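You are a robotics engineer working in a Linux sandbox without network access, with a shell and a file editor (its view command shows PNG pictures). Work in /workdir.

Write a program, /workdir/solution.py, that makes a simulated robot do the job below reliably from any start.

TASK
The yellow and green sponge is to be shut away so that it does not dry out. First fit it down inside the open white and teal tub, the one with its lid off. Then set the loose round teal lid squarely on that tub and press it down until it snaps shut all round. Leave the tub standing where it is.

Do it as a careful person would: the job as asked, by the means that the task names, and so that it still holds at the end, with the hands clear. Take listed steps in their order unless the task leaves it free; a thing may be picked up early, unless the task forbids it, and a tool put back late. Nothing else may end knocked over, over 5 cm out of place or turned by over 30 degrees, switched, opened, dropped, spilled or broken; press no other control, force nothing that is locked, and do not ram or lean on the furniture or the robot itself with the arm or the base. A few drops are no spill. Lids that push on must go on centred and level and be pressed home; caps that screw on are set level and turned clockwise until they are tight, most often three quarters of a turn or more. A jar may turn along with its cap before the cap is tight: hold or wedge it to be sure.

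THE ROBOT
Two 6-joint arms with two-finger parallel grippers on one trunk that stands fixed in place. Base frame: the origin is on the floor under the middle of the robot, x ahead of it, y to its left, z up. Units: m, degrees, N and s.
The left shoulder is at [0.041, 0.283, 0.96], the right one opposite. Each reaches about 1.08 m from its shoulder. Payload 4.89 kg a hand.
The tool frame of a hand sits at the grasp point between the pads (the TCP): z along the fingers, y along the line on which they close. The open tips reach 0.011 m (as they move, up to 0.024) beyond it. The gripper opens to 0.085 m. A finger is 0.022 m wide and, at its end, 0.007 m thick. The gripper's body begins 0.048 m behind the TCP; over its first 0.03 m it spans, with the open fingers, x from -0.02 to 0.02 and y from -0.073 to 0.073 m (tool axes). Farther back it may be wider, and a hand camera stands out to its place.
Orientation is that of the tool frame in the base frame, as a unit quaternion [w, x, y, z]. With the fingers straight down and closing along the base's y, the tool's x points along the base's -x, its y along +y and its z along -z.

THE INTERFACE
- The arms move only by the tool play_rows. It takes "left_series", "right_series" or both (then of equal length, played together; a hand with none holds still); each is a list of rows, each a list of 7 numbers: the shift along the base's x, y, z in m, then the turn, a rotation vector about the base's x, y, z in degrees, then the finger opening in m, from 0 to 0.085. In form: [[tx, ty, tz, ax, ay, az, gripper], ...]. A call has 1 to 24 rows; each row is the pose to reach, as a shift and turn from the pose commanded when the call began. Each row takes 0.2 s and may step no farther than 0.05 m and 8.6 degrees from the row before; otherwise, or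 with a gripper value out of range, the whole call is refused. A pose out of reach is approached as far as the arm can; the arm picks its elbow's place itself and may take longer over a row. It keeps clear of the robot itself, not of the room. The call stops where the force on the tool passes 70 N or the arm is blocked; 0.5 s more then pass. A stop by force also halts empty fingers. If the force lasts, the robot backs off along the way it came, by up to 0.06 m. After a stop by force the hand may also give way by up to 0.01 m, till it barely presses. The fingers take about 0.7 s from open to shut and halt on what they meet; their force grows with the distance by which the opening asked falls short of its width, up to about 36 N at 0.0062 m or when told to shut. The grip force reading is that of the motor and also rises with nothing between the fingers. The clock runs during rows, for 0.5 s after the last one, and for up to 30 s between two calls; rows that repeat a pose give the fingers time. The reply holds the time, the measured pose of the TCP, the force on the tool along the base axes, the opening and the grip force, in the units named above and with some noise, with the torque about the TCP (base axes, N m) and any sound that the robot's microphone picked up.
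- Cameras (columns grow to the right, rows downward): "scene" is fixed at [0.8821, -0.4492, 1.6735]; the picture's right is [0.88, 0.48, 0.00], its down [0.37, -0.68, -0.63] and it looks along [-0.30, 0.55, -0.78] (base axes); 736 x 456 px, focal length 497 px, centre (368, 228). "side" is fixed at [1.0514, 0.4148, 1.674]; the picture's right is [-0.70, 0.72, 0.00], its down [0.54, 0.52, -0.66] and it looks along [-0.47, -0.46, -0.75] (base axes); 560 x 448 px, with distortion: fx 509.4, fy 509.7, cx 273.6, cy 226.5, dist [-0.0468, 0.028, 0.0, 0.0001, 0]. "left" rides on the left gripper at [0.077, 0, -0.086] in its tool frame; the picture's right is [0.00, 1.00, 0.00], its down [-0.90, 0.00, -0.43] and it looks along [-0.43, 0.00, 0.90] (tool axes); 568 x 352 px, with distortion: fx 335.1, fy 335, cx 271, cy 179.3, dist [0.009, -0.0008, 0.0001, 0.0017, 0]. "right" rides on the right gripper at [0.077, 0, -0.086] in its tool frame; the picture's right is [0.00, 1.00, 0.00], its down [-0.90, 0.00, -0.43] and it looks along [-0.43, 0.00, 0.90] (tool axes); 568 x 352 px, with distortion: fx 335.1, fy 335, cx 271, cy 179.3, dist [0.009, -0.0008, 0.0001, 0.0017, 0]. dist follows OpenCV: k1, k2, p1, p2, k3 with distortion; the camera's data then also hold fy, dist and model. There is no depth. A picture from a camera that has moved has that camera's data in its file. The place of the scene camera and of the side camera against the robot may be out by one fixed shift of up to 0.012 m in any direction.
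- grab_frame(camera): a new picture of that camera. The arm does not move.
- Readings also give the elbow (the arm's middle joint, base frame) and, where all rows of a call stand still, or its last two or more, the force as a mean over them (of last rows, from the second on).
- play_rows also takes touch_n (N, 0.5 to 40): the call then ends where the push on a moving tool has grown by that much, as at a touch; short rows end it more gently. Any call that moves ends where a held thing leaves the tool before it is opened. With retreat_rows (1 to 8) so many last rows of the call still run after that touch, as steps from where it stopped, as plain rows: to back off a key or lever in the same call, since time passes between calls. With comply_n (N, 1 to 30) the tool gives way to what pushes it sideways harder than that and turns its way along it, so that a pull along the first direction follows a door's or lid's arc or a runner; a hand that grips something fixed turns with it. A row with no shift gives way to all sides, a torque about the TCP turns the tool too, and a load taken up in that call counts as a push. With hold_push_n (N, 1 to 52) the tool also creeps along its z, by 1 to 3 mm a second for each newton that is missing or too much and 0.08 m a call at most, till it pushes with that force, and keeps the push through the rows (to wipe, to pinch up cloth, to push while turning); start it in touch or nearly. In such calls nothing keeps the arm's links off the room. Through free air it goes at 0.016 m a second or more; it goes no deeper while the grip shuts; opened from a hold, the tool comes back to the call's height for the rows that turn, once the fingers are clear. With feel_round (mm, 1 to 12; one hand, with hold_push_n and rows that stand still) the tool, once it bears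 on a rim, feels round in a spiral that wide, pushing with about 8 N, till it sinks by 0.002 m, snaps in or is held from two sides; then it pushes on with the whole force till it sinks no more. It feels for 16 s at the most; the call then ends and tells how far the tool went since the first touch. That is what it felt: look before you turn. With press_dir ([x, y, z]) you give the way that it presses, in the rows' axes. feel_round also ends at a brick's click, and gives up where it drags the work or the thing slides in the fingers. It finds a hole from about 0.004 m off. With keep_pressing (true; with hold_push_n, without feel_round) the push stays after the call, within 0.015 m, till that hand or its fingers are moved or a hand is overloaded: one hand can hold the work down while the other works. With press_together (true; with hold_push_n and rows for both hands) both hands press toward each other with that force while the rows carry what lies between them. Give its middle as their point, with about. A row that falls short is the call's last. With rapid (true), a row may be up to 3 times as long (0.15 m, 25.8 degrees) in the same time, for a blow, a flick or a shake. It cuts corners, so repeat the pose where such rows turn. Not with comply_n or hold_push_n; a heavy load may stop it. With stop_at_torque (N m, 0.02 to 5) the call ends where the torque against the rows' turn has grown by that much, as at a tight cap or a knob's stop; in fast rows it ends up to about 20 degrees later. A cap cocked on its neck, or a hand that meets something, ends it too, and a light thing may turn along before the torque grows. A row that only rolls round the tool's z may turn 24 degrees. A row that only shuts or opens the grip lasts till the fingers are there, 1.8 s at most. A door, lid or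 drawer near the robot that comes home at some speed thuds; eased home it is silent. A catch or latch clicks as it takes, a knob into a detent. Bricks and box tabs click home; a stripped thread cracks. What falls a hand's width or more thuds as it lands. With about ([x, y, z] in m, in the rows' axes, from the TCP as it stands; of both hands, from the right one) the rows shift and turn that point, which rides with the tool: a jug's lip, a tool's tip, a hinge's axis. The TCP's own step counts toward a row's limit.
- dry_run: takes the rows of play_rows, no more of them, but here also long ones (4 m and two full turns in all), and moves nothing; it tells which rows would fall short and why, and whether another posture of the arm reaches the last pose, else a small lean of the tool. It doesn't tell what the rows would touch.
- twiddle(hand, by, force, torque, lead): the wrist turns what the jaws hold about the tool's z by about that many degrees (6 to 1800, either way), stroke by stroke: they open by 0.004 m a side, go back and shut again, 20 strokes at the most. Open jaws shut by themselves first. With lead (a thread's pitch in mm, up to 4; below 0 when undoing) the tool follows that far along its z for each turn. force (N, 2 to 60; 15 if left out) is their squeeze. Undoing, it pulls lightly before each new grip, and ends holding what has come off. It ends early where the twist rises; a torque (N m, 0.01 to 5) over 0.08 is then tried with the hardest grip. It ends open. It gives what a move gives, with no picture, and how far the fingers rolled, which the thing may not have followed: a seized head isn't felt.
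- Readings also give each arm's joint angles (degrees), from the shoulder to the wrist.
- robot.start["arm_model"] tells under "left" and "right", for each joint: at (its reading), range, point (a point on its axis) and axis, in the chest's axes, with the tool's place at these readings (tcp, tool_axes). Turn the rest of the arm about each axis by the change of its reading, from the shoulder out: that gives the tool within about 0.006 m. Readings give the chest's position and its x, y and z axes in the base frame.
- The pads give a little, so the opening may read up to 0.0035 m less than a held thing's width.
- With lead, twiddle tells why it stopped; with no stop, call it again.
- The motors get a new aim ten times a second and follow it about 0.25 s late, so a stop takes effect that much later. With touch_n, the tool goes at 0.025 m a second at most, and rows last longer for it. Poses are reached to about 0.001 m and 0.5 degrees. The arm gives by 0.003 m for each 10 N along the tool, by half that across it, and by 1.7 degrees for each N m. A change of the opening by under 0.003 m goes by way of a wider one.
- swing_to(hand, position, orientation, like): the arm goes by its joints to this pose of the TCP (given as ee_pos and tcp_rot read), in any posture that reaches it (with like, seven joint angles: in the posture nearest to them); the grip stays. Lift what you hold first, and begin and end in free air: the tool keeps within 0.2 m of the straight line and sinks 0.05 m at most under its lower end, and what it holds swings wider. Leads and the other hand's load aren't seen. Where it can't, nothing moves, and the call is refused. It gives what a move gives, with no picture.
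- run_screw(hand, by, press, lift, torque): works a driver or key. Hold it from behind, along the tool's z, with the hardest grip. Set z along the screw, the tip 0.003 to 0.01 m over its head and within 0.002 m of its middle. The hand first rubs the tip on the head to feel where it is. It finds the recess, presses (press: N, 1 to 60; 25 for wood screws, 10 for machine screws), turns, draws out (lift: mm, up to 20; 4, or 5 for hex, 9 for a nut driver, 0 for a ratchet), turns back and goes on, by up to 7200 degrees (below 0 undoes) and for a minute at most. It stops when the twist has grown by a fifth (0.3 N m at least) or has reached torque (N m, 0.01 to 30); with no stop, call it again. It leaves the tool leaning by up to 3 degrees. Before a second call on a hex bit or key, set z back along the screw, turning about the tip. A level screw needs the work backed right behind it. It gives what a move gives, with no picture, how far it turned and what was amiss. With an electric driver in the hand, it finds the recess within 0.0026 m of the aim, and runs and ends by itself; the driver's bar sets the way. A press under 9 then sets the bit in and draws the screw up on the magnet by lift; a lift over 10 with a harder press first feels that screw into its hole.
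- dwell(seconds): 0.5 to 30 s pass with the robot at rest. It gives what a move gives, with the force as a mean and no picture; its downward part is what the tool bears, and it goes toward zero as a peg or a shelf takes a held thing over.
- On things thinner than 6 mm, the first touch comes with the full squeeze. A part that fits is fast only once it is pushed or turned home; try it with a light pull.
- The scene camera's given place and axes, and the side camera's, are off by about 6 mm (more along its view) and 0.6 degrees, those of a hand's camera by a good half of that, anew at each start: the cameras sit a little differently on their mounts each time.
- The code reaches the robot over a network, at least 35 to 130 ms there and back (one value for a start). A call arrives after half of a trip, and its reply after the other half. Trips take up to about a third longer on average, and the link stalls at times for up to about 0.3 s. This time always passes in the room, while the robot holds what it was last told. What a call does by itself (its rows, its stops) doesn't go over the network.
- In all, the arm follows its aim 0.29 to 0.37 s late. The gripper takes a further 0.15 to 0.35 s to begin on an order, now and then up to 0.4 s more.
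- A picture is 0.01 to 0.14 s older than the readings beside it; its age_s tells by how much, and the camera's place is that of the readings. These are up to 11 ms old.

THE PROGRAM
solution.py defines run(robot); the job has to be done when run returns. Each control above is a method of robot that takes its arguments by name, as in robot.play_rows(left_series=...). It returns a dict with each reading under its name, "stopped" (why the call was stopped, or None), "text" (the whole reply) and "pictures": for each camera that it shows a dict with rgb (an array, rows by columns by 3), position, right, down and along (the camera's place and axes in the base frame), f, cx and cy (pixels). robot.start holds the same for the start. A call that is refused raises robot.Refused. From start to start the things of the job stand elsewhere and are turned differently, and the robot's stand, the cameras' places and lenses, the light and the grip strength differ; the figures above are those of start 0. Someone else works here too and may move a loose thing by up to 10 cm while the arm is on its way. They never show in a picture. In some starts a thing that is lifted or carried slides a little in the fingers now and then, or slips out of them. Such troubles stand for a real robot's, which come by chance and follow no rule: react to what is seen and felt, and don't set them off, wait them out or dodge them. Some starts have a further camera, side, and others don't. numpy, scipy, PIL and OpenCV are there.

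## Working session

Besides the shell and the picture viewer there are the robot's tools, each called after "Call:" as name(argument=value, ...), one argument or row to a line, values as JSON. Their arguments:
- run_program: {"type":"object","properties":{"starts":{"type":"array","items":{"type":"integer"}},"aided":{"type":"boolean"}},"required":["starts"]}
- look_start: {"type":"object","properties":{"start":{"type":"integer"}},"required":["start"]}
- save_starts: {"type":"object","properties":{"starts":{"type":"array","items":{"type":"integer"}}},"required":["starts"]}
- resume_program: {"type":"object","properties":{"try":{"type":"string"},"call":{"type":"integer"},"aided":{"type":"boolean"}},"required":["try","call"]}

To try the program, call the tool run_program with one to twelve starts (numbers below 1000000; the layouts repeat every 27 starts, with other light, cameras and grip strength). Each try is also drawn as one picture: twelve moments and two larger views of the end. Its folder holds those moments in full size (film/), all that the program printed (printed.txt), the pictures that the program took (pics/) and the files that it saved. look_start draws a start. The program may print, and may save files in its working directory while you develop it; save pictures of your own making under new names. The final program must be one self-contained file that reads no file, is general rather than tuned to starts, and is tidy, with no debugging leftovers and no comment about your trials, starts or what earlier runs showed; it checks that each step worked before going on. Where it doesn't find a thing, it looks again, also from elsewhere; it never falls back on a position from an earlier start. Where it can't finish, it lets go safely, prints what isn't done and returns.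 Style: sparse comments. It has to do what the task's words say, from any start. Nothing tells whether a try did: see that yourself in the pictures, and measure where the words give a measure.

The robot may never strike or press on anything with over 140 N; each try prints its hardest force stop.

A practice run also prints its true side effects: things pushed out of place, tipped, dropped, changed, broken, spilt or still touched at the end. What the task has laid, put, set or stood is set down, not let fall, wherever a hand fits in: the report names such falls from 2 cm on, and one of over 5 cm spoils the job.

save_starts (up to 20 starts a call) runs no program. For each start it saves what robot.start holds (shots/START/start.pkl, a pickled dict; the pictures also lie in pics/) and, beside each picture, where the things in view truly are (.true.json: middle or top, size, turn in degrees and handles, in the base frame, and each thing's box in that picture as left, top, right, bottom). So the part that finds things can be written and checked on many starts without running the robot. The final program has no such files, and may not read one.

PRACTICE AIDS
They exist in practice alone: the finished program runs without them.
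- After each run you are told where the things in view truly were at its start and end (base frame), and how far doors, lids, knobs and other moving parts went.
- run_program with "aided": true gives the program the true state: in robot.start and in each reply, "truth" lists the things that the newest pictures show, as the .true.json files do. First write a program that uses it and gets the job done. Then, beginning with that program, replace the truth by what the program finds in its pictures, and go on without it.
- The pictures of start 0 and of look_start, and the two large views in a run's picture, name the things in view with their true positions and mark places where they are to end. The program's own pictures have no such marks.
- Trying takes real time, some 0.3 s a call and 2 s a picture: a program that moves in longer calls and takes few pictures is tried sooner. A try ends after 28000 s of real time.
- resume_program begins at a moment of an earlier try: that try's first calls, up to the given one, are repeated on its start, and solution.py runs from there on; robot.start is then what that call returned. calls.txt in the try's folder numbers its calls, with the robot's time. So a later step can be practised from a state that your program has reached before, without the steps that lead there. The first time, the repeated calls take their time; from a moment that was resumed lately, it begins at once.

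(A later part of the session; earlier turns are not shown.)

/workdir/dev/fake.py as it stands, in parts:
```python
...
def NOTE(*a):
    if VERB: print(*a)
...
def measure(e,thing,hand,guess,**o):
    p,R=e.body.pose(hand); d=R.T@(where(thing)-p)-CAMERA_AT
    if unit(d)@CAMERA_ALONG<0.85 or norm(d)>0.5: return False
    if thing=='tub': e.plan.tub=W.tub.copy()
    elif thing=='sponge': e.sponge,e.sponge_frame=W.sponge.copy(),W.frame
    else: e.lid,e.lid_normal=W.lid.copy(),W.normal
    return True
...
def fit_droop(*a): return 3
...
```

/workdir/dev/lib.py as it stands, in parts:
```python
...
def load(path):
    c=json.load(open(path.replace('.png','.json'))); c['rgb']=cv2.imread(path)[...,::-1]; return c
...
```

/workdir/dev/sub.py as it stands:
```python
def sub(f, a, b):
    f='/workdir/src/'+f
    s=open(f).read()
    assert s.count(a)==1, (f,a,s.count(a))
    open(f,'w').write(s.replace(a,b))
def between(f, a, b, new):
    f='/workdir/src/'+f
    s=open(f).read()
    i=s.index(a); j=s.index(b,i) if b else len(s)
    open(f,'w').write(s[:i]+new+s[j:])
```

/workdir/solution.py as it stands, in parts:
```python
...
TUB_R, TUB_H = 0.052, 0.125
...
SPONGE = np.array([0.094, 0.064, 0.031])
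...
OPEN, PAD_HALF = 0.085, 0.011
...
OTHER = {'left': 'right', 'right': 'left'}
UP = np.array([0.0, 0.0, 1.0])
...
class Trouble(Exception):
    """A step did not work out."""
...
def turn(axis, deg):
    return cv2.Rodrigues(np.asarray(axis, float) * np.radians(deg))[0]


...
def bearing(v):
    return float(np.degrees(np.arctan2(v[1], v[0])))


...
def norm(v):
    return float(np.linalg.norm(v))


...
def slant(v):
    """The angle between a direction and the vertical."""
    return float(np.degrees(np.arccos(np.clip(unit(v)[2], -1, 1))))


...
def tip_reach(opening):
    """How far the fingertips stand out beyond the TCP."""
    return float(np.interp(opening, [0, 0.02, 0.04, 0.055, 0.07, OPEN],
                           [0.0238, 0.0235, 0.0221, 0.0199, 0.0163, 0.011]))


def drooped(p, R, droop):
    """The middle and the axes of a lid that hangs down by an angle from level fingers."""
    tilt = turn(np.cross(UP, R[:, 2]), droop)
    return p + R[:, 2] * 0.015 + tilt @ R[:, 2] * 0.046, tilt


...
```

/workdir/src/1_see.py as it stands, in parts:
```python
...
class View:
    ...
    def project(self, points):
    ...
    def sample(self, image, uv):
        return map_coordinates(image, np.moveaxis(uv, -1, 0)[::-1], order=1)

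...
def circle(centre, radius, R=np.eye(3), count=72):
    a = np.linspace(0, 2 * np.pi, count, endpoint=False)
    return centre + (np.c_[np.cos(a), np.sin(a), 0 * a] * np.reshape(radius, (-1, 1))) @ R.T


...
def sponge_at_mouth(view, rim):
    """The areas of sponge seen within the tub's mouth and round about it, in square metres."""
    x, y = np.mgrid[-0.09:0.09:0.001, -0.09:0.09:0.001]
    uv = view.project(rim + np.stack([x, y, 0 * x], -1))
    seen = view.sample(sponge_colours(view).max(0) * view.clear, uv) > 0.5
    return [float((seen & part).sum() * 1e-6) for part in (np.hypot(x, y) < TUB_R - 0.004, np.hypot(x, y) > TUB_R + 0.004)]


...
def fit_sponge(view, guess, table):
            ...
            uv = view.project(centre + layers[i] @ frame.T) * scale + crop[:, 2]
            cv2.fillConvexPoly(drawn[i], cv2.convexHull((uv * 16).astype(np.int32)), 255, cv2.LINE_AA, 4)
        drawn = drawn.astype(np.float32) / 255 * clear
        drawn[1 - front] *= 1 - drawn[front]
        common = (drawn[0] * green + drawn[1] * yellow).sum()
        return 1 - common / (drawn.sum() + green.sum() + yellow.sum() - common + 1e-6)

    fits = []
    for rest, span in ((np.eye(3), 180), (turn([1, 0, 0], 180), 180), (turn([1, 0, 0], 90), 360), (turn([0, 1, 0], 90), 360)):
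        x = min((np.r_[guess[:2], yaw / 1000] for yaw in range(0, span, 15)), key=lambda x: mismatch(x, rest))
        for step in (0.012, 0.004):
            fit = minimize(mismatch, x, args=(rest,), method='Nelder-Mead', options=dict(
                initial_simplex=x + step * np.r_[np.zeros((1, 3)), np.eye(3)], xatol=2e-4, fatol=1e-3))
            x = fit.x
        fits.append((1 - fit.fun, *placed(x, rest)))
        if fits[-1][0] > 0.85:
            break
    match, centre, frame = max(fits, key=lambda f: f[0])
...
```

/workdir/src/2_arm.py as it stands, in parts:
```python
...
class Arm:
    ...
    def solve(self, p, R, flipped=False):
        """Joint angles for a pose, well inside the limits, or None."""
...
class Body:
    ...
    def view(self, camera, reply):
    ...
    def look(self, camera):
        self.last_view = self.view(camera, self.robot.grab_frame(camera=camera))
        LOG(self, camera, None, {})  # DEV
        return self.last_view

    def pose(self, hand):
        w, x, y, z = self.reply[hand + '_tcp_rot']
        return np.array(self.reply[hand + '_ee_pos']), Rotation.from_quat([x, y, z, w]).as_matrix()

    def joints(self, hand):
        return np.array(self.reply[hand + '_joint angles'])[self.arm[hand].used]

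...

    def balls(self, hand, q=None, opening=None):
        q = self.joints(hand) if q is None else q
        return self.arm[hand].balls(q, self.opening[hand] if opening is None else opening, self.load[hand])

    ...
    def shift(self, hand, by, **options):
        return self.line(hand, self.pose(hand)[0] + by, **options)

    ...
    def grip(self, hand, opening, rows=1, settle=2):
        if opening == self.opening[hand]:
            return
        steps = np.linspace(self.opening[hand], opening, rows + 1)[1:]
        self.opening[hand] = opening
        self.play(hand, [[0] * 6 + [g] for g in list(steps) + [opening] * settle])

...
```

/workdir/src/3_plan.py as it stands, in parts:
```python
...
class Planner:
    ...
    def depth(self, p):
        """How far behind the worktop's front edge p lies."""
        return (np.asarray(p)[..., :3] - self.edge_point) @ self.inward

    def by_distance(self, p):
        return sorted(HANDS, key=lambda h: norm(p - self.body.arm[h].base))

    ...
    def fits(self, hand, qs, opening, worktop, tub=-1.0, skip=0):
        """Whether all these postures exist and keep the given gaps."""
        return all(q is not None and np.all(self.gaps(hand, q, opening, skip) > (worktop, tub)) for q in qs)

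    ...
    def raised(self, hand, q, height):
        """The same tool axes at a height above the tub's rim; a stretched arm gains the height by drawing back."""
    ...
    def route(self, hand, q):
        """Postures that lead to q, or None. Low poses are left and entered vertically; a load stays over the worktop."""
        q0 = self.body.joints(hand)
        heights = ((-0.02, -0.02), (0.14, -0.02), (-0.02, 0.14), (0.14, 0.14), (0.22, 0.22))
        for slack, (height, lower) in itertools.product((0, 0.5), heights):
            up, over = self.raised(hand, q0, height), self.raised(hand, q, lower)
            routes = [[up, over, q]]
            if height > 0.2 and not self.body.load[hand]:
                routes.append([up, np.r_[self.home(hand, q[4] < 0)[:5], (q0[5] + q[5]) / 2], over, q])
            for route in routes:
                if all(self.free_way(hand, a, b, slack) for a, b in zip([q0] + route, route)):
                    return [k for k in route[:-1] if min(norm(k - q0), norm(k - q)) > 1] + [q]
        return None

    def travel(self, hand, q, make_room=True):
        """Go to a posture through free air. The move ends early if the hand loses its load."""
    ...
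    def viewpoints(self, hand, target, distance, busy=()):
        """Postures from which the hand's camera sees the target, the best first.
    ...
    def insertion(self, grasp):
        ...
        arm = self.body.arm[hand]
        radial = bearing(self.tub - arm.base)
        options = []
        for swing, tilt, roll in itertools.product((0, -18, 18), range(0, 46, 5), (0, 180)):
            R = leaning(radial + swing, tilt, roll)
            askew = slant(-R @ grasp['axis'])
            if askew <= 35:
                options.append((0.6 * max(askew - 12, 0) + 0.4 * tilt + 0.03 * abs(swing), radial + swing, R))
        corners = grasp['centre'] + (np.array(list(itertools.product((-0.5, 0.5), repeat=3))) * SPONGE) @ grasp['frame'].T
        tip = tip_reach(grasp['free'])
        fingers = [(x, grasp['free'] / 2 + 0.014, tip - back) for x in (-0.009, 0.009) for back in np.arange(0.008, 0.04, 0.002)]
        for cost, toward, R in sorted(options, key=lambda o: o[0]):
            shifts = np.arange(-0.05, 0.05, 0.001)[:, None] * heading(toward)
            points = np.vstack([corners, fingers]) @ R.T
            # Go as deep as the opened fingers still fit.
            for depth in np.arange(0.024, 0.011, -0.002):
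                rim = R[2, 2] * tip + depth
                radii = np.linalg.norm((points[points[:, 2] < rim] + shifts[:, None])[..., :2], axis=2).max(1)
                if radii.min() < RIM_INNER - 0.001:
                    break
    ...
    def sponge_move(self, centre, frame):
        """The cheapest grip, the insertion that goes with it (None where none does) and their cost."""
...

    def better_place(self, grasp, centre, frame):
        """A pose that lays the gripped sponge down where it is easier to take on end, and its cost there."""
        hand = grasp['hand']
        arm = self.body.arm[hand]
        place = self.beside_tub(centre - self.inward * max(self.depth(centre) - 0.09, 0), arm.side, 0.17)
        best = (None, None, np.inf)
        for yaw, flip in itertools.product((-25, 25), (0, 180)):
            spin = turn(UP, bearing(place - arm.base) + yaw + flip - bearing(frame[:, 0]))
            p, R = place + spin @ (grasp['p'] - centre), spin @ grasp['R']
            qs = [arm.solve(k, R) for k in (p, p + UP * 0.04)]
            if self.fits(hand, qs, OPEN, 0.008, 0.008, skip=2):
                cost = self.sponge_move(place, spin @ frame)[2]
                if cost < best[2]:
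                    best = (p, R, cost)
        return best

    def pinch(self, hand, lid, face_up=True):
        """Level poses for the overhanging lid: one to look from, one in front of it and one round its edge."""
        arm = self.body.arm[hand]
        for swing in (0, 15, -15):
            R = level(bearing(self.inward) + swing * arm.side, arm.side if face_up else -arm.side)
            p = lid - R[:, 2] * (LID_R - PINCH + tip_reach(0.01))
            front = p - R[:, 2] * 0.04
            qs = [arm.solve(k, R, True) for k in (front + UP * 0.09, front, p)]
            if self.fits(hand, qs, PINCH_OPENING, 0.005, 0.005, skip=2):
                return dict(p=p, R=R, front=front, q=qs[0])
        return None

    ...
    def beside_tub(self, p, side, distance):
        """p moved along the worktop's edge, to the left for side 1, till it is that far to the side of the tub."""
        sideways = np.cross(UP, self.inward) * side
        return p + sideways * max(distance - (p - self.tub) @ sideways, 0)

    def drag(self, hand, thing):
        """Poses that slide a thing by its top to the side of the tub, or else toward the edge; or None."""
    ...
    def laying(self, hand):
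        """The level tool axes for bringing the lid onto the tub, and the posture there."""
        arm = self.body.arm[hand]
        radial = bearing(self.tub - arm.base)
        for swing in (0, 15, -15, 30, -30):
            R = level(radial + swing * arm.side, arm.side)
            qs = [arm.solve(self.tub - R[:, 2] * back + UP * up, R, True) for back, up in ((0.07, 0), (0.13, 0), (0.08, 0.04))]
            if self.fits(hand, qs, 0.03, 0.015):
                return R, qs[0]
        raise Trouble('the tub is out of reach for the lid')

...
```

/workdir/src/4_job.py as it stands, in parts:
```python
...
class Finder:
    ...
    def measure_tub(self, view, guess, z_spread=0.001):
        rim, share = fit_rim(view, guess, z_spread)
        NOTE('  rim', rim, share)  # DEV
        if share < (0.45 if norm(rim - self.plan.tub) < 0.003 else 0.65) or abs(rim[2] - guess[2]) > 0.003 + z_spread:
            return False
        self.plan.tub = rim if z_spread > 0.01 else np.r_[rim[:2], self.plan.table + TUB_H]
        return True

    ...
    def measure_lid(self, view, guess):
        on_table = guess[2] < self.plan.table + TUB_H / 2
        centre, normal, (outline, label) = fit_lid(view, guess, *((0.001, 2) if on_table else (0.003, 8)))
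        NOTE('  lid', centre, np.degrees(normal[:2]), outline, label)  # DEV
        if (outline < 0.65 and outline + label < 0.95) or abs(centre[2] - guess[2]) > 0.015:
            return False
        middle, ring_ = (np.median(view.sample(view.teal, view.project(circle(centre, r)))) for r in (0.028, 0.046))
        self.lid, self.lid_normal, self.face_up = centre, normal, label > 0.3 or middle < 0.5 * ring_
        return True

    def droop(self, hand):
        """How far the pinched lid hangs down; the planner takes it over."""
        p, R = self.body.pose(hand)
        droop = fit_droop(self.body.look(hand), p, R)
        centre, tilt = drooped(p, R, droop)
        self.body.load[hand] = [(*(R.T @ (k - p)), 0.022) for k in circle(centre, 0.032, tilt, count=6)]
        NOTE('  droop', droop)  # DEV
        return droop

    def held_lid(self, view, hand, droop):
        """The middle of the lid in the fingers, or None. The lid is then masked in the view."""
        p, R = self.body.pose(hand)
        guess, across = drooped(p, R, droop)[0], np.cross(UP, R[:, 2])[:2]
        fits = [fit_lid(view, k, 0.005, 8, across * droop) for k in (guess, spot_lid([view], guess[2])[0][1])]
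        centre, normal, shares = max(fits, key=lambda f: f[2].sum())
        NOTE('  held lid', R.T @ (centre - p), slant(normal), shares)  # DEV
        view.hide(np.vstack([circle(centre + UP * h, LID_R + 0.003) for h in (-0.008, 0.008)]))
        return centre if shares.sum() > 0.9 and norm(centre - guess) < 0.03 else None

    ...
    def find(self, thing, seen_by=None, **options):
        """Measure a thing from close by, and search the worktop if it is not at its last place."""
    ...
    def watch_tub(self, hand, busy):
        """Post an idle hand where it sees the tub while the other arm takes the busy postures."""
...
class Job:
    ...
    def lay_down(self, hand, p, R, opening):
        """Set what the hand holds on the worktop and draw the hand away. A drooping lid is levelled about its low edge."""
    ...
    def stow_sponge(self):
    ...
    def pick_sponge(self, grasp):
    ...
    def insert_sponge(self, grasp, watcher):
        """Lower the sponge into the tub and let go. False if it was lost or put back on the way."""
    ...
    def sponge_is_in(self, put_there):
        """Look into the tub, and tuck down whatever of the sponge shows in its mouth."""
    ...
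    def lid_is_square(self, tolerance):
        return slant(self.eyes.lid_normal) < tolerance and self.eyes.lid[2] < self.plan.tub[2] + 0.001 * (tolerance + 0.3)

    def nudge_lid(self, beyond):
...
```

```bash
cd /workdir && sed -n '118,420p' src/4_job.py; awk 'length>120 {print FILENAME": "FNR": "length}' src/[0-4]*.py | grep -v DEV | tr '\n' ' '
```

```text
            if attempt:
                guesses = self.spot(thing, self.survey(attempt - 1))
            for guess in guesses:
                hands = [h for h in sorted(self.plan.by_distance(guess), key=self.body.flipped) if h in self.free_hands()]
                for hand in hands:
                    busy = [self.body.joints(OTHER[hand])] if self.body.load[OTHER[hand]] else []
                    views = self.plan.viewpoints(hand, guess, 0.24, busy)
                    if views:
                        self.body.grip(hand, OPEN)
                        self.plan.travel(hand, views[attempt % len(views)])
                        if self.measure(thing, hand, guess, **options):
                            return
                        break
        raise Trouble(f'the {thing} was not found')

    def watch_tub(self, hand, busy):
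        """Post an idle hand where it sees the tub while the other arm takes the busy postures."""
        views = self.plan.viewpoints(hand, self.plan.tub, 0.27, [*busy, self.body.joints(OTHER[hand])])
        if not views:
            self.plan.park(hand, make_room=False)
            return None
        self.body.grip(hand, OPEN)
        self.plan.travel(hand, views[0], make_room=False)
        return hand


# ---------------------------------------------------------------- the job

class Job:
    def __init__(self, robot):
        self.body = Body(robot)
        self.plan = Planner(self.body)
        self.eyes = Finder(self.body, self.plan)
        self.taken_from = None
        self.edge_felt = self.snapped = False

    def lay_down(self, hand, p, R, opening):
        """Set what the hand holds on the worktop and draw the hand away. A drooping lid is levelled about its low edge."""
        body = self.body
        droop = self.eyes.droop(hand) if body.flipped(hand) else 0
        arc = [(p + 0.1 * (R[:, 2] * (1 - np.cos(a)) + UP * np.sin(a)), R) for a in np.radians(range(droop, -1, -3))]
        self.plan.travel(hand, body.arm[hand].solve(arc[0][0] + UP * 0.04, R, body.flipped(hand)))
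        if body.holds(hand):
            body.touch(hand, arc[0][0], force=4)
            if droop:
                body.follow(hand, arc, touch_n=15)
        self.release(hand, opening)
        body.shift(hand, -R[:, 2] * 0.045 + UP * 0.01, step=0.012)

    def release(self, hand, opening):
        self.body.grip(hand, opening, rows=4)
        self.body.load[hand] = ()

    def drag(self, thing):
        """Slide a thing that cannot be gripped where it lies, with the shut fingers on its top. Returns its new place."""
        body, plan = self.body, self.plan
        for hand in plan.by_distance(thing):
            drag = plan.drag(hand, thing)
            if drag:
                body.grip(hand, 0)
                plan.travel(hand, drag['q'])
                body.touch(hand, drag['start'] - UP * 0.014, force=3, step=0.003)
                body.shift(hand, drag['by'], step=0.008, hold_push_n=3, press_dir=[0, 0, -1])
                body.shift(hand, UP * 0.05, step=0.01)
                NOTE('drag', drag['by'])  # DEV
                return thing + drag['by']
        raise Trouble('it lies out of reach')

    # The sponge

    def stow_sponge(self):
        body, plan, eyes = self.body, self.plan, self.eyes
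        eyes.find('sponge')
        relays = 0
        for _ in range(10):
            centre, frame = eyes.sponge, eyes.sponge_frame
            grasp, insertion, cost = plan.sponge_move(centre, frame)
            place = plan.better_place(grasp, centre, frame) if grasp and cost > 25 and relays < 2 else (None, None, np.inf)
            NOTE('plan', grasp and (grasp['hand'], cost, grasp['cost'], slant(-grasp['R'][:, 2])), insertion and slant(-insertion['R'][:, 2]), place[2])  # DEV
            if insertion is None and place[0] is None:
                eyes.sponge = self.drag(centre)
                eyes.find('sponge')
                continue
            hand = grasp['hand']
            watcher = None
            if insertion:
                way = np.linspace(plan.raised(hand, grasp['q'], 0.14), insertion['qs'][0], 6)
                watcher = eyes.watch_tub(OTHER[hand], [*insertion['qs'], grasp['q'], *way])
            body.grip(hand, grasp['opening'])
            plan.travel(hand, grasp['q'])
            eyes.find('sponge', seen_by=hand)
            turned = np.abs(frame.T @ eyes.sponge_frame).diagonal().min() < np.cos(np.radians(8))
            if norm(eyes.sponge - centre) > 0.006 or turned or norm(body.pose(hand)[0] - grasp['before']) > 0.01:
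                continue
            if self.pick_sponge(grasp):
                if place[2] < cost - 8:
                    relays += 1
                    self.lay_down(hand, *place[:2], grasp['opening'])
                    eyes.sponge = place[0] + place[1] @ grasp['centre']
                elif self.sponge_is_in(self.insert_sponge(grasp, watcher)):
                    return
            eyes.find('sponge')
        raise Trouble('the sponge would not go into the tub')

    def pick_sponge(self, grasp):
        body, hand, R = self.body, grasp['hand'], grasp['R']
        body.line(hand, grasp['p'] - R[:, 2] * 0.035 + UP * 0.003, R, step=0.012)
        if not body.touch(hand, grasp['p'], force=5, step=0.005):
            body.grip(hand, grasp['held'], rows=2, settle=3)
            body.load[hand] = [(*(grasp['centre'] + grasp['axis'] * d), 0.036) for d in (-0.02, 0.022)]
            self.taken_from = (grasp['p'], R, grasp['opening'])
            if body.holds(hand):
                body.shift(hand, UP * 0.04, step=0.012)
            if body.holds(hand):
                return True
        body.grip(hand, grasp['opening'])
        body.line(hand, grasp['before'], step=0.012)
        return False

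    def insert_sponge(self, grasp, watcher):
        """Lower the sponge into the tub and let go. False if it was lost or put back on the way."""
        body, plan, hand = self.body, self.plan, grasp['hand']
        for _ in range(5):
            insertion, tub = plan.insertion(grasp), plan.tub
            if insertion is None:
                break
            if not watcher or plan.apart(hand, insertion['qs'][1]) < 0.03:
                watcher = self.eyes.watch_tub(OTHER[hand], insertion['qs'])
            plan.travel(hand, insertion['qs'][0])
            if not body.holds(hand):
                return False
            if watcher:
                self.eyes.find('tub', seen_by=watcher)
            if norm(plan.tub - tub) > 0.004:
                continue
            goal = insertion['p'] + plan.tub - tub
            body.touch(hand, goal, force=4, step=0.005)
            deep = body.holds(hand) and body.pose(hand)[0][2] < goal[2] + 0.012
            if deep:
                self.let_go_in_tub(hand, grasp['free'])
            body.shift(hand, UP * np.clip(insertion['above'][2] - body.pose(hand)[0][2], 0, 0.03), step=0.006, settle=0)
            body.line(hand, insertion['above'], step=0.015)
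            if not body.holds(hand):
                return deep
        self.lay_down(hand, *self.taken_from)
        return False

    def let_go_in_tub(self, hand, free):
        """Open in two stages while backing out; where the tub's wall stops the fingers, ease off and open higher up."""
        body = self.body
        out = -body.pose(hand)[1][:, 2]
        for opening in (free, free + 0.009):
            for _ in range(3):
                self.release(hand, opening)
                if body.width(hand) > opening - 0.0015:
                    break
                NOTE('jam', opening, body.width(hand))  # DEV
                body.grip(hand, body.width(hand) - 0.006)
                body.shift(hand, out * 0.006, step=0.003)
            body.shift(hand, out * 0.011, step=0.004)

    def sponge_is_in(self, put_there):
        """Look into the tub, and tuck down whatever of the sponge shows in its mouth."""
        body, plan = self.body, self.plan
        for tucks in range(3):
            self.eyes.find('tub')
            inside, outside = sponge_at_mouth(body.last_view, plan.tub)
            NOTE('mouth', inside, outside)  # DEV
            if inside < 1e-4:
                return (put_there or tucks > 0) and outside < 1e-4
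            if outside < 3e-5 and (put_there or tucks):
                return True
            hand, R, q = plan.pressing(0)
            body.grip(hand, 0)
            plan.travel(hand, q)
            body.touch(hand, tcp_for_tips(plan.tub - UP * 0.022, R, 0), force=15, step=0.005)
            body.line(hand, body.arm[hand].forward(q)[0], step=0.012)
        raise Trouble('the sponge sticks out of the tub')

    # The lid

    def shut_tub(self):
        plan, eyes = self.plan, self.eyes
        watcher, nudges = None, 0
        for _ in range(24):
            eyes.find('lid', seen_by=watcher)
            # The pictures give the lid's tilt only roughly, so each nudge earns it more trust.
            tolerance = 2.2 + 0.8 * nudges
            if eyes.lid[2] < plan.table + TUB_H / 2:
                watcher, nudges = self.bring_lid(), 0
            elif not eyes.face_up:
                raise Trouble('the lid lies upside down on the tub')
            elif self.lid_is_square(tolerance) and self.press_lid(tolerance):
                return
            elif nudges < 4:
                watcher = self.nudge_lid(0.004 if nudges else 0.0025)
                nudges += 1
            else:
                break
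        raise Trouble('the lid would not go on')

    def feel_edge(self):
        """Touch the worktop's front edge with the fingertips."""
        body, plan = self.body, self.plan
        hand, R = plan.by_distance(self.eyes.lid)[0], leaning(bearing(plan.inward), 0)
        lid, side = self.eyes.lid, body.arm[hand].side
        spot = plan.beside_tub(lid - plan.inward * plan.depth(lid), side, 0.16)
        if norm(flat(spot - lid)) < LID_R + 0.035:
            spot += np.cross(UP, plan.inward) * side * 0.11
        spot[2] = plan.table - 0.011 + tip_reach(PULL_OPENING)
        body.grip(hand, PULL_OPENING)
        for out in (0.04, 0.09, 0.14):
            start = spot - plan.inward * out
            plan.travel(hand, body.arm[hand].solve(start + UP * 0.04, R))
            if not body.touch(hand, start, force=3, step=0.005):
                self.edge_felt = body.touch(hand, spot + plan.inward * 0.04, force=3, step=0.004)
                if self.edge_felt:
                    plan.edge_point = body.pose(hand)[0] + plan.inward * PAD_HALF
                body.shift(hand, -plan.inward * 0.008)
            body.shift(hand, UP * 0.05)
            if self.edge_felt:
                NOTE('edge', plan.edge_point)  # DEV
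                return
        raise Trouble('the edge of the worktop was not found')

    def bring_lid(self):
        """One step toward the tub for a lid on the worktop: pinch it, draw it to the edge, or get it clear of the tub."""
        plan, eyes = self.plan, self.eyes
        if not self.edge_felt:
            self.feel_edge()
            return None
        overhangs = plan.depth(eyes.lid) < LID_INSIDE + 0.008
        for hand in plan.by_distance(eyes.lid):
            poses = plan.pinch(hand, eyes.lid, eyes.face_up) if overhangs else plan.pull(hand, eyes.lid)
            if poses:
                return self.fetch_lid(hand, poses) if overhangs else self.pull_lid(hand, poses)
        eyes.lid = self.drag(eyes.lid)
        return None

    def pull_lid(self, hand, pull):
        body, plan = self.body, self.plan
        body.grip(hand, PULL_OPENING)
        plan.travel(hand, pull['q'])
        body.line(hand, pull['start'] + UP * 0.02, step=0.015)
        touched = body.touch(hand, pull['start'] - UP * 0.006, force=3, step=0.002)
        error = body.pose(hand)[0][2] - pull['start'][2]
        NOTE('table error', error, touched, slant(-pull['R'][:, 2]), bearing(pull['back']))  # DEV
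        if touched and error < 0.005:
            lift = UP * (error + 0.003)
            body.line(hand, pull['start'] + lift)
            body.line(hand, pull['end'] + lift, step=0.01)
            body.shift(hand, pull['back'] * 0.005)
            self.eyes.lid = pull['goal']
        body.shift(hand, UP * 0.05)

    def fetch_lid(self, hand, pinch):
        """Pinch the overhanging lid and lay it on the tub. Returns the hand that watches the tub."""
        body, plan, eyes = self.body, self.plan, self.eyes
        lid, face_up = eyes.lid, eyes.face_up
        body.grip(hand, PINCH_OPENING)
        plan.travel(hand, pinch['q'])
        watcher = eyes.watch_tub(OTHER[hand], [plan.laying(hand)[1]])
        eyes.find('lid', seen_by=hand)
        if norm(eyes.lid - lid) > 0.006 or not body.flipped(hand):
            return None
        body.line(hand, pinch['front'], pinch['R'], step=0.02)
        if not body.touch(hand, pinch['p'], force=3, step=0.005):
            body.grip(hand, 0, rows=3, settle=3)
            body.load[hand] = [(x, 0, 0.059 + z, 0.022) for x, z, _ in circle(0, 0.032, count=6)]
            self.taken_from = (pinch['p'], pinch['R'], PINCH_OPENING)
        if not body.holds(hand):
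            body.grip(hand, PINCH_OPENING)
            body.line(hand, pinch['front'], step=0.012)
            body.shift(hand, UP * 0.09)
            return None
        self.lift_lid(hand, lid, face_up)
        return self.lay_lid(hand, watcher) if body.holds(hand) else None

    def lift_lid(self, hand, lid, face_up):
        """Raise the lid in over the worktop and above the tub's rim, its top side up."""
        body, plan = self.body, self.plan
        p, R = body.pose(hand)
        inward = max((d for d in (0.07, 0.04, 0.02) if norm(flat(lid + plan.inward * d - plan.tub)) > 0.125), default=0)
        heights = np.r_[0.004, 0.01, np.linspace(0.02, TUB_H + CARRY, 9)]
        way = [(p + UP * h + plan.inward * np.clip(1.2 * (h - 0.012), 0, inward), R) for h in heights]
        if body.follow(hand, way) and not face_up:
            body.sweep(hand, body.joints(hand) * [1, 1, 1, 1, 1, -1])

    def hold_clear(self, hand):
        """Bring the pinched lid's low edge to the carrying height. Returns how far the lid droops."""
        droop = self.eyes.droop(hand)
        rise = self.plan.tub[2] + CARRY + 0.1 * np.sin(np.radians(droop)) - self.body.pose(hand)[0][2]
        if rise > 0.008:
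            self.body.shift(hand, UP * rise, step=0.012)
        return droop

    def lay_lid(self, hand, watcher):
        """Lay the lid on the rim, a little short of the middle: the lower finger stays outside the tub."""
        body, plan, eyes = self.body, self.plan, self.eyes
        waiting = body.pose(hand)

        def across(p, R=None):
            body.line(hand, np.r_[p[:2], body.pose(hand)[0][2]], R)
src/1_see.py: 269: 123 src/1_see.py: 306: 126 src/3_plan.py: 71: 121 src/3_plan.py: 182: 122 src/3_plan.py: 184: 129 src/3_plan.py: 295: 127 src/4_job.py: 37: 125 src/4_job.py: 121: 122 src/4_job.py: 155: 123 src/4_job.py: 172: 122 src/4_job.py: 195: 123 src/4_job.py: 196: 159 src/4_job.py: 344: 122 src/4_job.py: 456: 122 src/4_job.py: 536: 142 
```

```bash
cd /workdir && python3 - <<'E'
exec(open('/workdir/dev/sub.py').read())
sub('1_see.py','''    return [float((seen & part).sum() * 1e-6) for part in (np.hypot(x, y) < TUB_R - 0.004, np.hypot(x, y) > TUB_R + 0.004)]
''','''    beyond = np.hypot(x, y) - TUB_R
    return [float((seen & part).sum() * 1e-6) for part in (beyond < -0.004, beyond > 0.004)]
''')
sub('1_see.py','''    for rest, span in ((np.eye(3), 180), (turn([1, 0, 0], 180), 180), (turn([1, 0, 0], 90), 360), (turn([0, 1, 0], 90), 360)):
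''','''    for tipped, span in (([0, 0, 0], 180), ([180, 0, 0], 180), ([90, 0, 0], 360), ([0, 90, 0], 360)):
        rest = turn(tipped, 1)
''')
sub('3_plan.py','''        """Postures that lead to q, or None. Low poses are left and entered vertically; a load stays over the worktop."""''',
'''        """Postures that lead to q, or None. Low poses are left and entered vertically."""''')
sub('3_plan.py','''        corners = grasp['centre'] + (np.array(list(itertools.product((-0.5, 0.5), repeat=3))) * SPONGE) @ grasp['frame'].T
        tip = tip_reach(grasp['free'])
        fingers = [(x, grasp['free'] / 2 + 0.014, tip - back) for x in (-0.009, 0.009) for back in np.arange(0.008, 0.04, 0.002)]
''','''        box = np.array(list(itertools.product((-0.5, 0.5), repeat=3))) * SPONGE
        corners = grasp['centre'] + box @ grasp['frame'].T
        tip, outside = tip_reach(grasp['free']), grasp['free'] / 2 + 0.014
        fingers = [(x, outside, tip - back) for x in (-0.009, 0.009) for back in np.arange(0.008, 0.04, 0.002)]
''')
sub('3_plan.py','''            qs = [arm.solve(self.tub - R[:, 2] * back + UP * up, R, True) for back, up in ((0.07, 0), (0.13, 0), (0.08, 0.04))]
''','''            qs = [arm.solve(self.tub - R[:, 2] * back + UP * up, R, True)
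                  for back, up in ((0.07, 0), (0.13, 0), (0.08, 0.04))]
''')
between('3_plan.py','    def better_place(','    def pinch(','''    def better_place(self, grasp, centre, frame, cost):
        """A pose that lays the gripped sponge down where moving it into the tub costs clearly less, or None."""
        hand = grasp['hand']
        arm = self.body.arm[hand]
        place = self.beside_tub(centre - self.inward * max(self.depth(centre) - 0.09, 0), arm.side, 0.17)
        best, least = None, cost - 8
        for yaw, flip in itertools.product((-25, 25), (0, 180)):
            spin = turn(UP, bearing(place - arm.base) + yaw + flip - bearing(frame[:, 0]))
            p, R = place + spin @ (grasp['p'] - centre), spin @ grasp['R']
            qs = [arm.solve(k, R) for k in (p, p + UP * 0.04)]
            if self.fits(hand, qs, OPEN, 0.008, 0.008, skip=2):
                cost = self.sponge_move(place, spin @ frame)[2]
                if cost < least:
                    best, least = (p, R), cost
        return best

''')
between('4_job.py','    def stow_sponge(self):','    def pick_sponge(','''    def stow_sponge(self):
        body, plan, eyes = self.body, self.plan, self.eyes
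        if self.taken_from and self.sponge_is_in(put_there=False):
            return
        eyes.find('sponge')
        relays = 0
        for _ in range(10):
            centre, frame = eyes.sponge, eyes.sponge_frame
            grasp, insertion, cost = plan.sponge_move(centre, frame)
            place = plan.better_place(grasp, centre, frame, cost) if grasp and cost > 25 and relays < 2 else None
            NOTE('plan', grasp and (grasp['hand'], cost, slant(-grasp['R'][:, 2])), insertion and slant(-insertion['R'][:, 2]), bool(place))  # DEV
            if not insertion and not place:
                eyes.sponge = self.drag(centre)
                eyes.find('sponge')
                continue
            hand, watcher = grasp['hand'], None
            if insertion:
                way = np.linspace(plan.raised(hand, grasp['q'], 0.14), insertion['qs'][0], 6)
                watcher = eyes.watch_tub(OTHER[hand], [*insertion['qs'], grasp['q'], *way])
            body.grip(hand, grasp['opening'])
            plan.travel(hand, grasp['q'])
            eyes.find('sponge', seen_by=hand)
            turned = np.abs(frame.T @ eyes.sponge_frame).diagonal().min() < np.cos(np.radians(8))
            if norm(eyes.sponge - centre) > 0.006 or turned or norm(body.pose(hand)[0] - grasp['before']) > 0.01:
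                continue
            if self.pick_sponge(grasp):
                if place:
                    relays += 1
                    self.lay_down(hand, *place, grasp['opening'])
                    eyes.sponge = place[0] + place[1] @ grasp['centre']
                elif self.sponge_is_in(self.insert_sponge(grasp, watcher)):
                    return
            eyes.find('sponge')
        raise Trouble('the sponge would not go into the tub')

''')
sub('4_job.py','''        if share < (0.45 if norm(rim - self.plan.tub) < 0.003 else 0.65) or abs(rim[2] - guess[2]) > 0.003 + z_spread:
''','''        needed = 0.45 if norm(rim - self.plan.tub) < 0.003 else 0.65
        if share < needed or abs(rim[2] - guess[2]) > 0.003 + z_spread:
''')
sub('4_job.py','''        middle, ring_ = (np.median(view.sample(view.teal, view.project(circle(centre, r)))) for r in (0.028, 0.046))
        self.lid, self.lid_normal, self.face_up = centre, normal, label > 0.3 or middle < 0.5 * ring_
''','''        middle, brim = (np.median(view.sample(view.teal, view.project(circle(centre, r)))) for r in (0.028, 0.046))
        self.lid, self.lid_normal, self.face_up = centre, normal, label > 0.3 or middle < 0.5 * brim
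''')
between('4_job.py','''            for guess in guesses:
                hands''','''    def watch_tub(''','''            for guess in guesses:
                hand = self.go_and_see(guess, attempt)
                if hand and self.measure(thing, hand, guess, **options):
                    return
        raise Trouble(f'the {thing} was not found')

    def go_and_see(self, target, attempt):
        """Bring a free hand's camera close to the target, from another side at each attempt. Returns that hand."""
        body, plan = self.body, self.plan
        for hand in sorted(plan.by_distance(target), key=body.flipped):
            busy = [body.joints(OTHER[hand])] if body.load[OTHER[hand]] else []
            views = [] if body.load[hand] else plan.viewpoints(hand, target, 0.24, busy)
            if views:
                body.grip(hand, OPEN)
                plan.travel(hand, views[attempt % len(views)])
                return hand
        return None

''')
sub('4_job.py','''        """Set what the hand holds on the worktop and draw the hand away. A drooping lid is levelled about its low edge."""''',
'''        """Set what the hand holds on the worktop and draw back. A drooping lid is levelled about its low edge."""''')
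sub('4_job.py','''        """Slide a thing that cannot be gripped where it lies, with the shut fingers on its top. Returns its new place."""''',
'''        """Slide a thing that cannot be gripped where it lies, with shut fingers on its top. Returns its new place."""''')
sub('4_job.py','''        raise Trouble('it lies out of reach')''','''        raise Trouble('no hand can get at it')''')
sub('4_job.py','''            body.shift(hand, UP * np.clip(insertion['above'][2] - body.pose(hand)[0][2], 0, 0.03), step=0.006, settle=0)
''','''            rise = np.clip(insertion['above'][2] - body.pose(hand)[0][2], 0, 0.03)
            body.shift(hand, UP * rise, step=0.006, settle=0)
''')
sub('4_job.py','''        """Open in two stages while backing out; where the tub's wall stops the fingers, ease off and open higher up."""''',
'''        """Open in two stages while backing out; if the tub's wall stops the fingers, ease off and open higher up."""''')
sub('4_job.py','''        """One step toward the tub for a lid on the worktop: pinch it, draw it to the edge, or get it clear of the tub."""''',
'''        """The next step for a lid on the worktop: pinch it, draw it to the edge, or get it clear of the tub."""''')
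sub('4_job.py','''        return slant(self.eyes.lid_normal) < tolerance and self.eyes.lid[2] < self.plan.tub[2] + 0.001 * (tolerance + 0.3)
''','''        above_rim = self.eyes.lid[2] - self.plan.tub[2]
        return slant(self.eyes.lid_normal) < tolerance and above_rim < 0.001 * (tolerance + 0.3)
''')
sub('4_job.py','''            body.load[hand] = [(x, 0, 0.059 + z, 0.022) for x, z, _ in circle(0, 0.032, count=6)]
''','''            body.take_lid(hand, 0)
''')
between('4_job.py','    def droop(self, hand):','    def held_lid(','''    def droop(self, hand):
        """How far the pinched lid hangs down."""
        droop = fit_droop(self.body.look(hand), *self.body.pose(hand))
        self.body.take_lid(hand, droop)
        NOTE('  droop', droop)  # DEV
        return droop

''')
sub('2_arm.py','''    def balls(self, hand, q=None''','''    def take_lid(self, hand, droop):
        """Count the pinched lid as part of the hand."""
        p, R = self.pose(hand)
        centre, tilt = drooped(p, R, droop)
        self.load[hand] = [(*(R.T @ (k - p)), 0.022) for k in circle(centre, 0.032, tilt, count=6)]

    def balls(self, hand, q=None''')
E
python3 dev/build.py; awk 'length>120 {print FNR": "length}' solution.py; python3 -m pyflakes solution.py 2>&1 | head; STALE=1 timeout 300 python3 dev/fake.py 0 60 | grep -v "ok \[\]"; python3 dev/build.py dev
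```

```text
1479 lines
python3.13: No module named pyflakes
4 lid [0.067 0.037] tub [ 0.87 -0.04] when 37 calls 110 ok ['relay'] 4s
39 lid [-0.047 -0.012] tub [0.703 0.108] when 20 calls 101 ok ['drag lid'] 4s
49 tub [-0.053 -0.035] tub [ 0.826 -0.094] when 14 calls 94 ok ['tub:insert_sponge/travel'] 2s
54 tub [0.066 0.069] tub [0.801 0.073] when 8 calls 104 ok ['drag lid'] 4s
58 sponge [-0.049  0.026] tub [ 0.87 -0.04] when 2 calls 106 ok ['relay'] 4s
59 lid [ 0.022 -0.042] tub [0.82  0.023] when 23 calls 104 ok ['drag lid'] 4s
1530 lines
```

Call:
run_program(
  starts=[1001,1002,1003,1004,1005,1006,1007,1008,1009,1010,1011,1012],
)

```text
start 1001: the program ran to its end; ended at 264 s after 116 calls; force stops 0; side effects: none; picture: runs/030_start1001/film.png
truly, at the start (base frame, m): sponge middle [0.963, -0.112, 0.874]; stain powder tub middle [0.928, 0.112, 0.921], turned -8.0 degrees
truly, at the end (base frame, m): sponge middle [0.932, 0.112, 0.909]; stain powder tub middle [0.925, 0.11, 0.921], turned -7.0 degrees
truly, parts that move: top drawer slides from 0 (shut) to 440 (open) mm: 0 at the start, 0 to 0 on the way, 0 at the end; right cupboard door turns from 0 (shut) to 95 (open) degrees: 0 at the start, 0 to 0 on the way, 0 at the end
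The sponge is in the tub and the lid has snapped shut.

start 1002: the program ran to its end; ended at 272 s after 120 calls; force stops 0; side effects: none; picture: runs/030_start1002/film.png
truly, at the start (base frame, m): sponge middle [0.821, -0.33, 0.874]; stain powder tub middle [0.894, -0.056, 0.921], turned -81.0 degrees
truly, at the end (base frame, m): sponge middle [0.892, -0.061, 0.909]; stain powder tub middle [0.897, -0.061, 0.921], turned -81.0 degrees
truly, parts that move: top drawer slides from 0 (shut) to 440 (open) mm: 0 at the start, 0 to 0 on the way, 0 at the end; second drawer slides from 0 (shut) to 440 (open) mm: 0 at the start, 0 to 0 on the way, 0 at the end; right cupboard door turns from 0 (shut) to 95 (open) degrees: 0 at the start, 0 to 0 on the way, 0 at the end
The sponge is in the tub and the lid has snapped shut.

start 1003: the program ran to its end; ended at 313 s after 138 calls; force stops 0; side effects: none; picture: runs/030_start1003/film.png
truly, at the start (base frame, m): sponge middle [0.924, -0.208, 0.874]; stain powder tub middle [0.87, -0.04, 0.921], turned 2.0 degrees
truly, at the end (base frame, m): sponge middle [0.861, -0.042, 0.91]; stain powder tub middle [0.869, -0.043, 0.921], turned 2.0 degrees
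truly, parts that move: top drawer slides from 0 (shut) to 440 (open) mm: 0 at the start, 0 to 0 on the way, 0 at the end; second drawer slides from 0 (shut) to 440 (open) mm: 0 at the start, 0 to 0 on the way, 0 at the end; right cupboard door turns from 0 (shut) to 95 (open) degrees: 0 at the start, 0 to 0 on the way, 0 at the end
The sponge is in the tub and the lid has snapped shut.

start 1004: the program ran to its end; ended at 271 s after 117 calls; force stops 0; side effects: none; picture: runs/030_start1004/film.png
truly, at the start (base frame, m): sponge middle [0.763, -0.29, 0.874]; stain powder tub middle [0.82, 0.023, 0.921], turned 57.0 degrees
truly, at the end (base frame, m): sponge middle [0.81, 0.017, 0.909]; stain powder tub middle [0.819, 0.02, 0.921], turned 60.0 degrees
truly, parts that move: top drawer slides from 0 (shut) to 440 (open) mm: 0 at the start, 0 to 0 on the way, 0 at the end; right cupboard door turns from 0 (shut) to 95 (open) degrees: 0 at the start, 0 to 0 on the way, 0 at the end
The sponge is in the tub and the lid has snapped shut.

start 1005: the program ran to its end; ended at 244 s after 112 calls; force stops 0; side effects: none; picture: runs/030_start1005/film.png
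truly, at the start (base frame, m): sponge middle [0.813, -0.227, 0.874]; stain powder tub middle [0.886, -0.095, 0.921], turned -107.0 degrees
truly, at the end (base frame, m): sponge middle [0.876, -0.106, 0.909]; stain powder tub middle [0.885, -0.099, 0.921], turned -105.0 degrees
truly, parts that move: top drawer slides from 0 (shut) to 440 (open) mm: 0 at the start, 0 to 0 on the way, 0 at the end; second drawer slides from 0 (shut) to 440 (open) mm: 0 at the start, 0 to 0 on the way, 0 at the end; right cupboard door turns from 0 (shut) to 95 (open) degrees: 0 at the start, 0 to 0 on the way, 0 at the end
The sponge is in the tub and the lid has snapped shut.

start 1006: the program ran to its end; ended at 261 s after 115 calls; force stops 0; side effects: none; picture: runs/030_start1006/film.png
truly, at the start (base frame, m): sponge middle [0.909, -0.138, 0.874]; stain powder tub middle [0.776, 0.083, 0.921], turned -44.0 degrees
truly, at the end (base frame, m): sponge middle [0.773, 0.074, 0.909]; stain powder tub middle [0.78, 0.081, 0.921], turned -44.0 degrees; lid middle [0.78, 0.081, 0.982], turned -117.0 degrees
truly, parts that move: top drawer slides from 0 (shut) to 440 (open) mm: 0 at the start, 0 to 0 on the way, 0 at the end; right cupboard door turns from 0 (shut) to 95 (open) degrees: 0 at the start, 0 to 0 on the way, 0 at the end
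The sponge is in the tub and the lid has snapped shut.

start 1007: the program ran to its end; ended at 266 s after 122 calls; force stops 0; side effects: none; picture: runs/030_start1007/film.png
truly, at the start (base frame, m): sponge middle [0.743, -0.255, 0.874]; stain powder tub middle [0.895, -0.036, 0.921], turned 144.0 degrees
truly, at the end (base frame, m): sponge middle [0.886, -0.039, 0.909]; stain powder tub middle [0.894, -0.038, 0.921], turned 146.0 degrees
truly, parts that move: top drawer slides from 0 (shut) to 440 (open) mm: 0 at the start, 0 to 0 on the way, 0 at the end; second drawer slides from 0 (shut) to 440 (open) mm: 0 at the start, 0 to 0 on the way, 0 at the end; right cupboard door turns from 0 (shut) to 95 (open) degrees: 0 at the start, 0 to 0 on the way, 0 at the end
The sponge is in the tub and the lid has snapped shut.

start 1008: the program ran to its end; ended at 265 s after 121 calls; force stops 0; side effects: none; picture: runs/030_start1008/film.png
truly, at the start (base frame, m): sponge middle [0.825, -0.27, 0.874]; stain powder tub middle [0.895, 0.02, 0.921], turned -117.0 degrees
truly, at the end (base frame, m): sponge middle [0.887, 0.017, 0.909]; stain powder tub middle [0.894, 0.018, 0.921], turned -118.0 degrees
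truly, parts that move: top drawer slides from 0 (shut) to 440 (open) mm: 0 at the start, 0 to 0 on the way, 0 at the end; right cupboard door turns from 0 (shut) to 95 (open) degrees: 0 at the start, 0 to 0 on the way, 0 at the end
The sponge is in the tub and the lid has snapped shut.

start 1009: the program ran to its end; ended at 254 s after 119 calls; force stops 0; side effects: none; picture: runs/030_start1009/film.png
truly, at the start (base frame, m): sponge middle [0.866, -0.474, 0.874]; stain powder tub middle [0.945, -0.091, 0.921], turned 27.0 degrees
truly, at the end (base frame, m): sponge middle [0.936, -0.095, 0.909]; stain powder tub middle [0.943, -0.094, 0.921], turned 26.0 degrees
truly, parts that move: top drawer slides from 0 (shut) to 440 (open) mm: 0 at the start, 0 to 0 on the way, 0 at the end; second drawer slides from 0 (shut) to 440 (open) mm: 0 at the start, 0 to 0 on the way, 0 at the end; right cupboard door turns from 0 (shut) to 95 (open) degrees: 0 at the start, 0 to 0 on the way, 0 at the end
The sponge is in the tub and the lid has snapped shut.

start 1010: the program ran to its end; ended at 290 s after 130 calls; force stops 0; side effects: none; picture: runs/030_start1010/film.png
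truly, at the start (base frame, m): sponge middle [0.913, -0.165, 0.874]; stain powder tub middle [0.841, 0.048, 0.921], turned 100.0 degrees
truly, at the end (base frame, m): sponge middle [0.828, 0.055, 0.909]; stain powder tub middle [0.837, 0.05, 0.921], turned 99.0 degrees
truly, parts that move: top drawer slides from 0 (shut) to 440 (open) mm: 0 at the start, 0 to 0 on the way, 0 at the end; right cupboard door turns from 0 (shut) to 95 (open) degrees: 0 at the start, 0 to 0 on the way, 0 at the end
The sponge is in the tub and the lid has snapped shut.

start 1011: the program ran to its end; ended at 262 s after 117 calls; force stops 0; side effects: none; picture: runs/030_start1011/film.png
truly, at the start (base frame, m): sponge middle [0.712, -0.135, 0.874]; stain powder tub middle [0.703, 0.108, 0.921], turned -77.0 degrees
truly, at the end (base frame, m): sponge middle [0.693, 0.102, 0.909]; stain powder tub middle [0.703, 0.104, 0.921], turned -80.0 degrees; lid middle [0.703, 0.104, 0.982], turned -121.0 degrees
truly, parts that move: top drawer slides from 0 (shut) to 440 (open) mm: 0 at the start, 0 to 0 on the way, 0 at the end; second drawer slides from 0 (shut) to 440 (open) mm: 0 at the start, 0 to 0 on the way, 0 at the end; right cupboard door turns from 0 (shut) to 95 (open) degrees: 0 at the start, 0 to 0 on the way, 0 at the end
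The sponge is in the tub and the lid has snapped shut.

start 1012: the program ran to its end; ended at 258 s after 115 calls; force stops 0; side effects: none; picture: runs/030_start1012/film.png
truly, at the start (base frame, m): sponge middle [0.727, -0.149, 0.874]; stain powder tub middle [0.723, 0.055, 0.921], turned 30.0 degrees
truly, at the end (base frame, m): sponge middle [0.712, 0.051, 0.909]; stain powder tub middle [0.722, 0.053, 0.921], turned 29.0 degrees; lid middle [0.722, 0.053, 0.982], turned -124.0 degrees
truly, parts that move: top drawer slides from 0 (shut) to 440 (open) mm: 0 at the start, 0 to 0 on the way, 0 at the end; right cupboard door turns from 0 (shut) to 95 (open) degrees: 0 at the start, 0 to 0 on the way, 0 at the end
The sponge is in the tub and the lid has snapped shut.
```

```bash
cd /workdir && ls runs/030_start1001 runs/030_start1001/film; for d in runs/030_start10*; do echo "$(basename $d) | droop $(grep '  droop' $d/log.txt | awk '{printf "%s ",$2}')| nudges $(grep -c '^nudge' $d/log.txt) | jam $(grep -c '^jam' $d/log.txt) | pulls $(grep -c '^table error' $d/log.txt) | trouble $(grep -c '^trouble' $d/log.txt) | press $(grep '^press' $d/log.txt | awk '{printf "%s/%s/%.1f ",$2,substr($3,1,1),$4*1000}') | mouth $(grep '^mouth' $d/log.txt | awk '{printf "%.4f/%.5f ",$2,$3}') | side $(grep -c 'look side' $d/log.txt)"; done
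```

```text
runs/030_start1001:
calls.txt
film
film.png
log.txt
pics
printed.txt
solution.py

runs/030_start1001/film:
00_0s.png
01_18s.png
02_38s.png
03_59s.png
04_81s.png
05_103s.png
06_116s.png
07_139s.png
08_167s.png
09_201s.png
10_237s.png
11_264s.png
030_start1001 | droop 3 3 | nudges 1 | jam 0 | pulls 1 | trouble 0 | press 20/T/0.4 20/F/0.3 20/F/0.4 20/F/0.5 20/F/0.4  | mouth 0.0015/0.00000  | side 1
030_start1002 | droop 3 3 3 3 | nudges 1 | jam 0 | pulls 1 | trouble 0 | press 20/T/0.5 20/F/0.7 20/F/0.5 20/F/0.4 20/F/0.3  | mouth 0.0016/0.00000  | side 1
030_start1003 | droop 0 0 | nudges 1 | jam 2 | pulls 1 | trouble 0 | press 20/T/0.6 20/F/0.6 20/F/0.5 20/F/0.4 20/F/0.4  | mouth 0.0018/0.00000  | side 1
030_start1004 | droop 3 3 | nudges 1 | jam 0 | pulls 1 | trouble 0 | press 20/T/0.5 20/F/0.7 20/F/0.5 20/F/0.5 20/F/0.5  | mouth 0.0015/0.00000  | side 1
030_start1005 | droop 3 3 | nudges 1 | jam 0 | pulls 1 | trouble 0 | press 20/T/-0.7 20/F/-0.7 20/F/-0.7 20/F/-0.8 20/F/-0.6  | mouth 0.0016/0.00000  | side 1
030_start1006 | droop 3 3 | nudges 1 | jam 0 | pulls 1 | trouble 0 | press 20/T/-0.1 20/F/-0.1 20/F/0.0 20/F/-0.3 20/F/-0.1  | mouth 0.0015/0.00000  | side 1
030_start1007 | droop 21 21 21 15 | nudges 1 | jam 0 | pulls 1 | trouble 0 | press 20/T/0.0 20/F/0.0 20/F/0.2 20/F/0.0 20/F/0.1  | mouth 0.0015/0.00000  | side 1
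030_start1008 | droop 0 3 3 3 | nudges 1 | jam 0 | pulls 1 | trouble 0 | press 20/T/0.5 20/F/0.4 20/F/0.4 20/F/0.6 20/F/0.4  | mouth 0.0015/0.00000  | side 1
030_start1009 | droop 0 0 0 3 | nudges 1 | jam 0 | pulls 1 | trouble 0 | press 20/T/0.1 20/F/0.1 20/F/0.1 20/F/-0.0 20/F/-0.2  | mouth 0.0016/0.00000  | side 1
030_start1010 | droop 0 0 0 0 | nudges 1 | jam 0 | pulls 1 | trouble 0 | press 20/T/-0.2 20/F/-0.2 20/F/-0.4 20/F/-0.4 20/F/-0.3  | mouth 0.0017/0.00000  | side 1
030_start1011 | droop 18 12 | nudges 1 | jam 0 | pulls 1 | trouble 0 | press 20/T/0.7 20/F/0.8 20/F/0.6 20/F/0.6 20/F/0.5  | mouth 0.0015/0.00000  | side 1
030_start1012 | droop 3 3 | nudges 1 | jam 1 | pulls 1 | trouble 0 | press 20/T/-0.1 20/F/-0.3 20/F/-0.1 20/F/-0.2 20/F/-0.2  | mouth 0.0015/0.00000  | side 1
```

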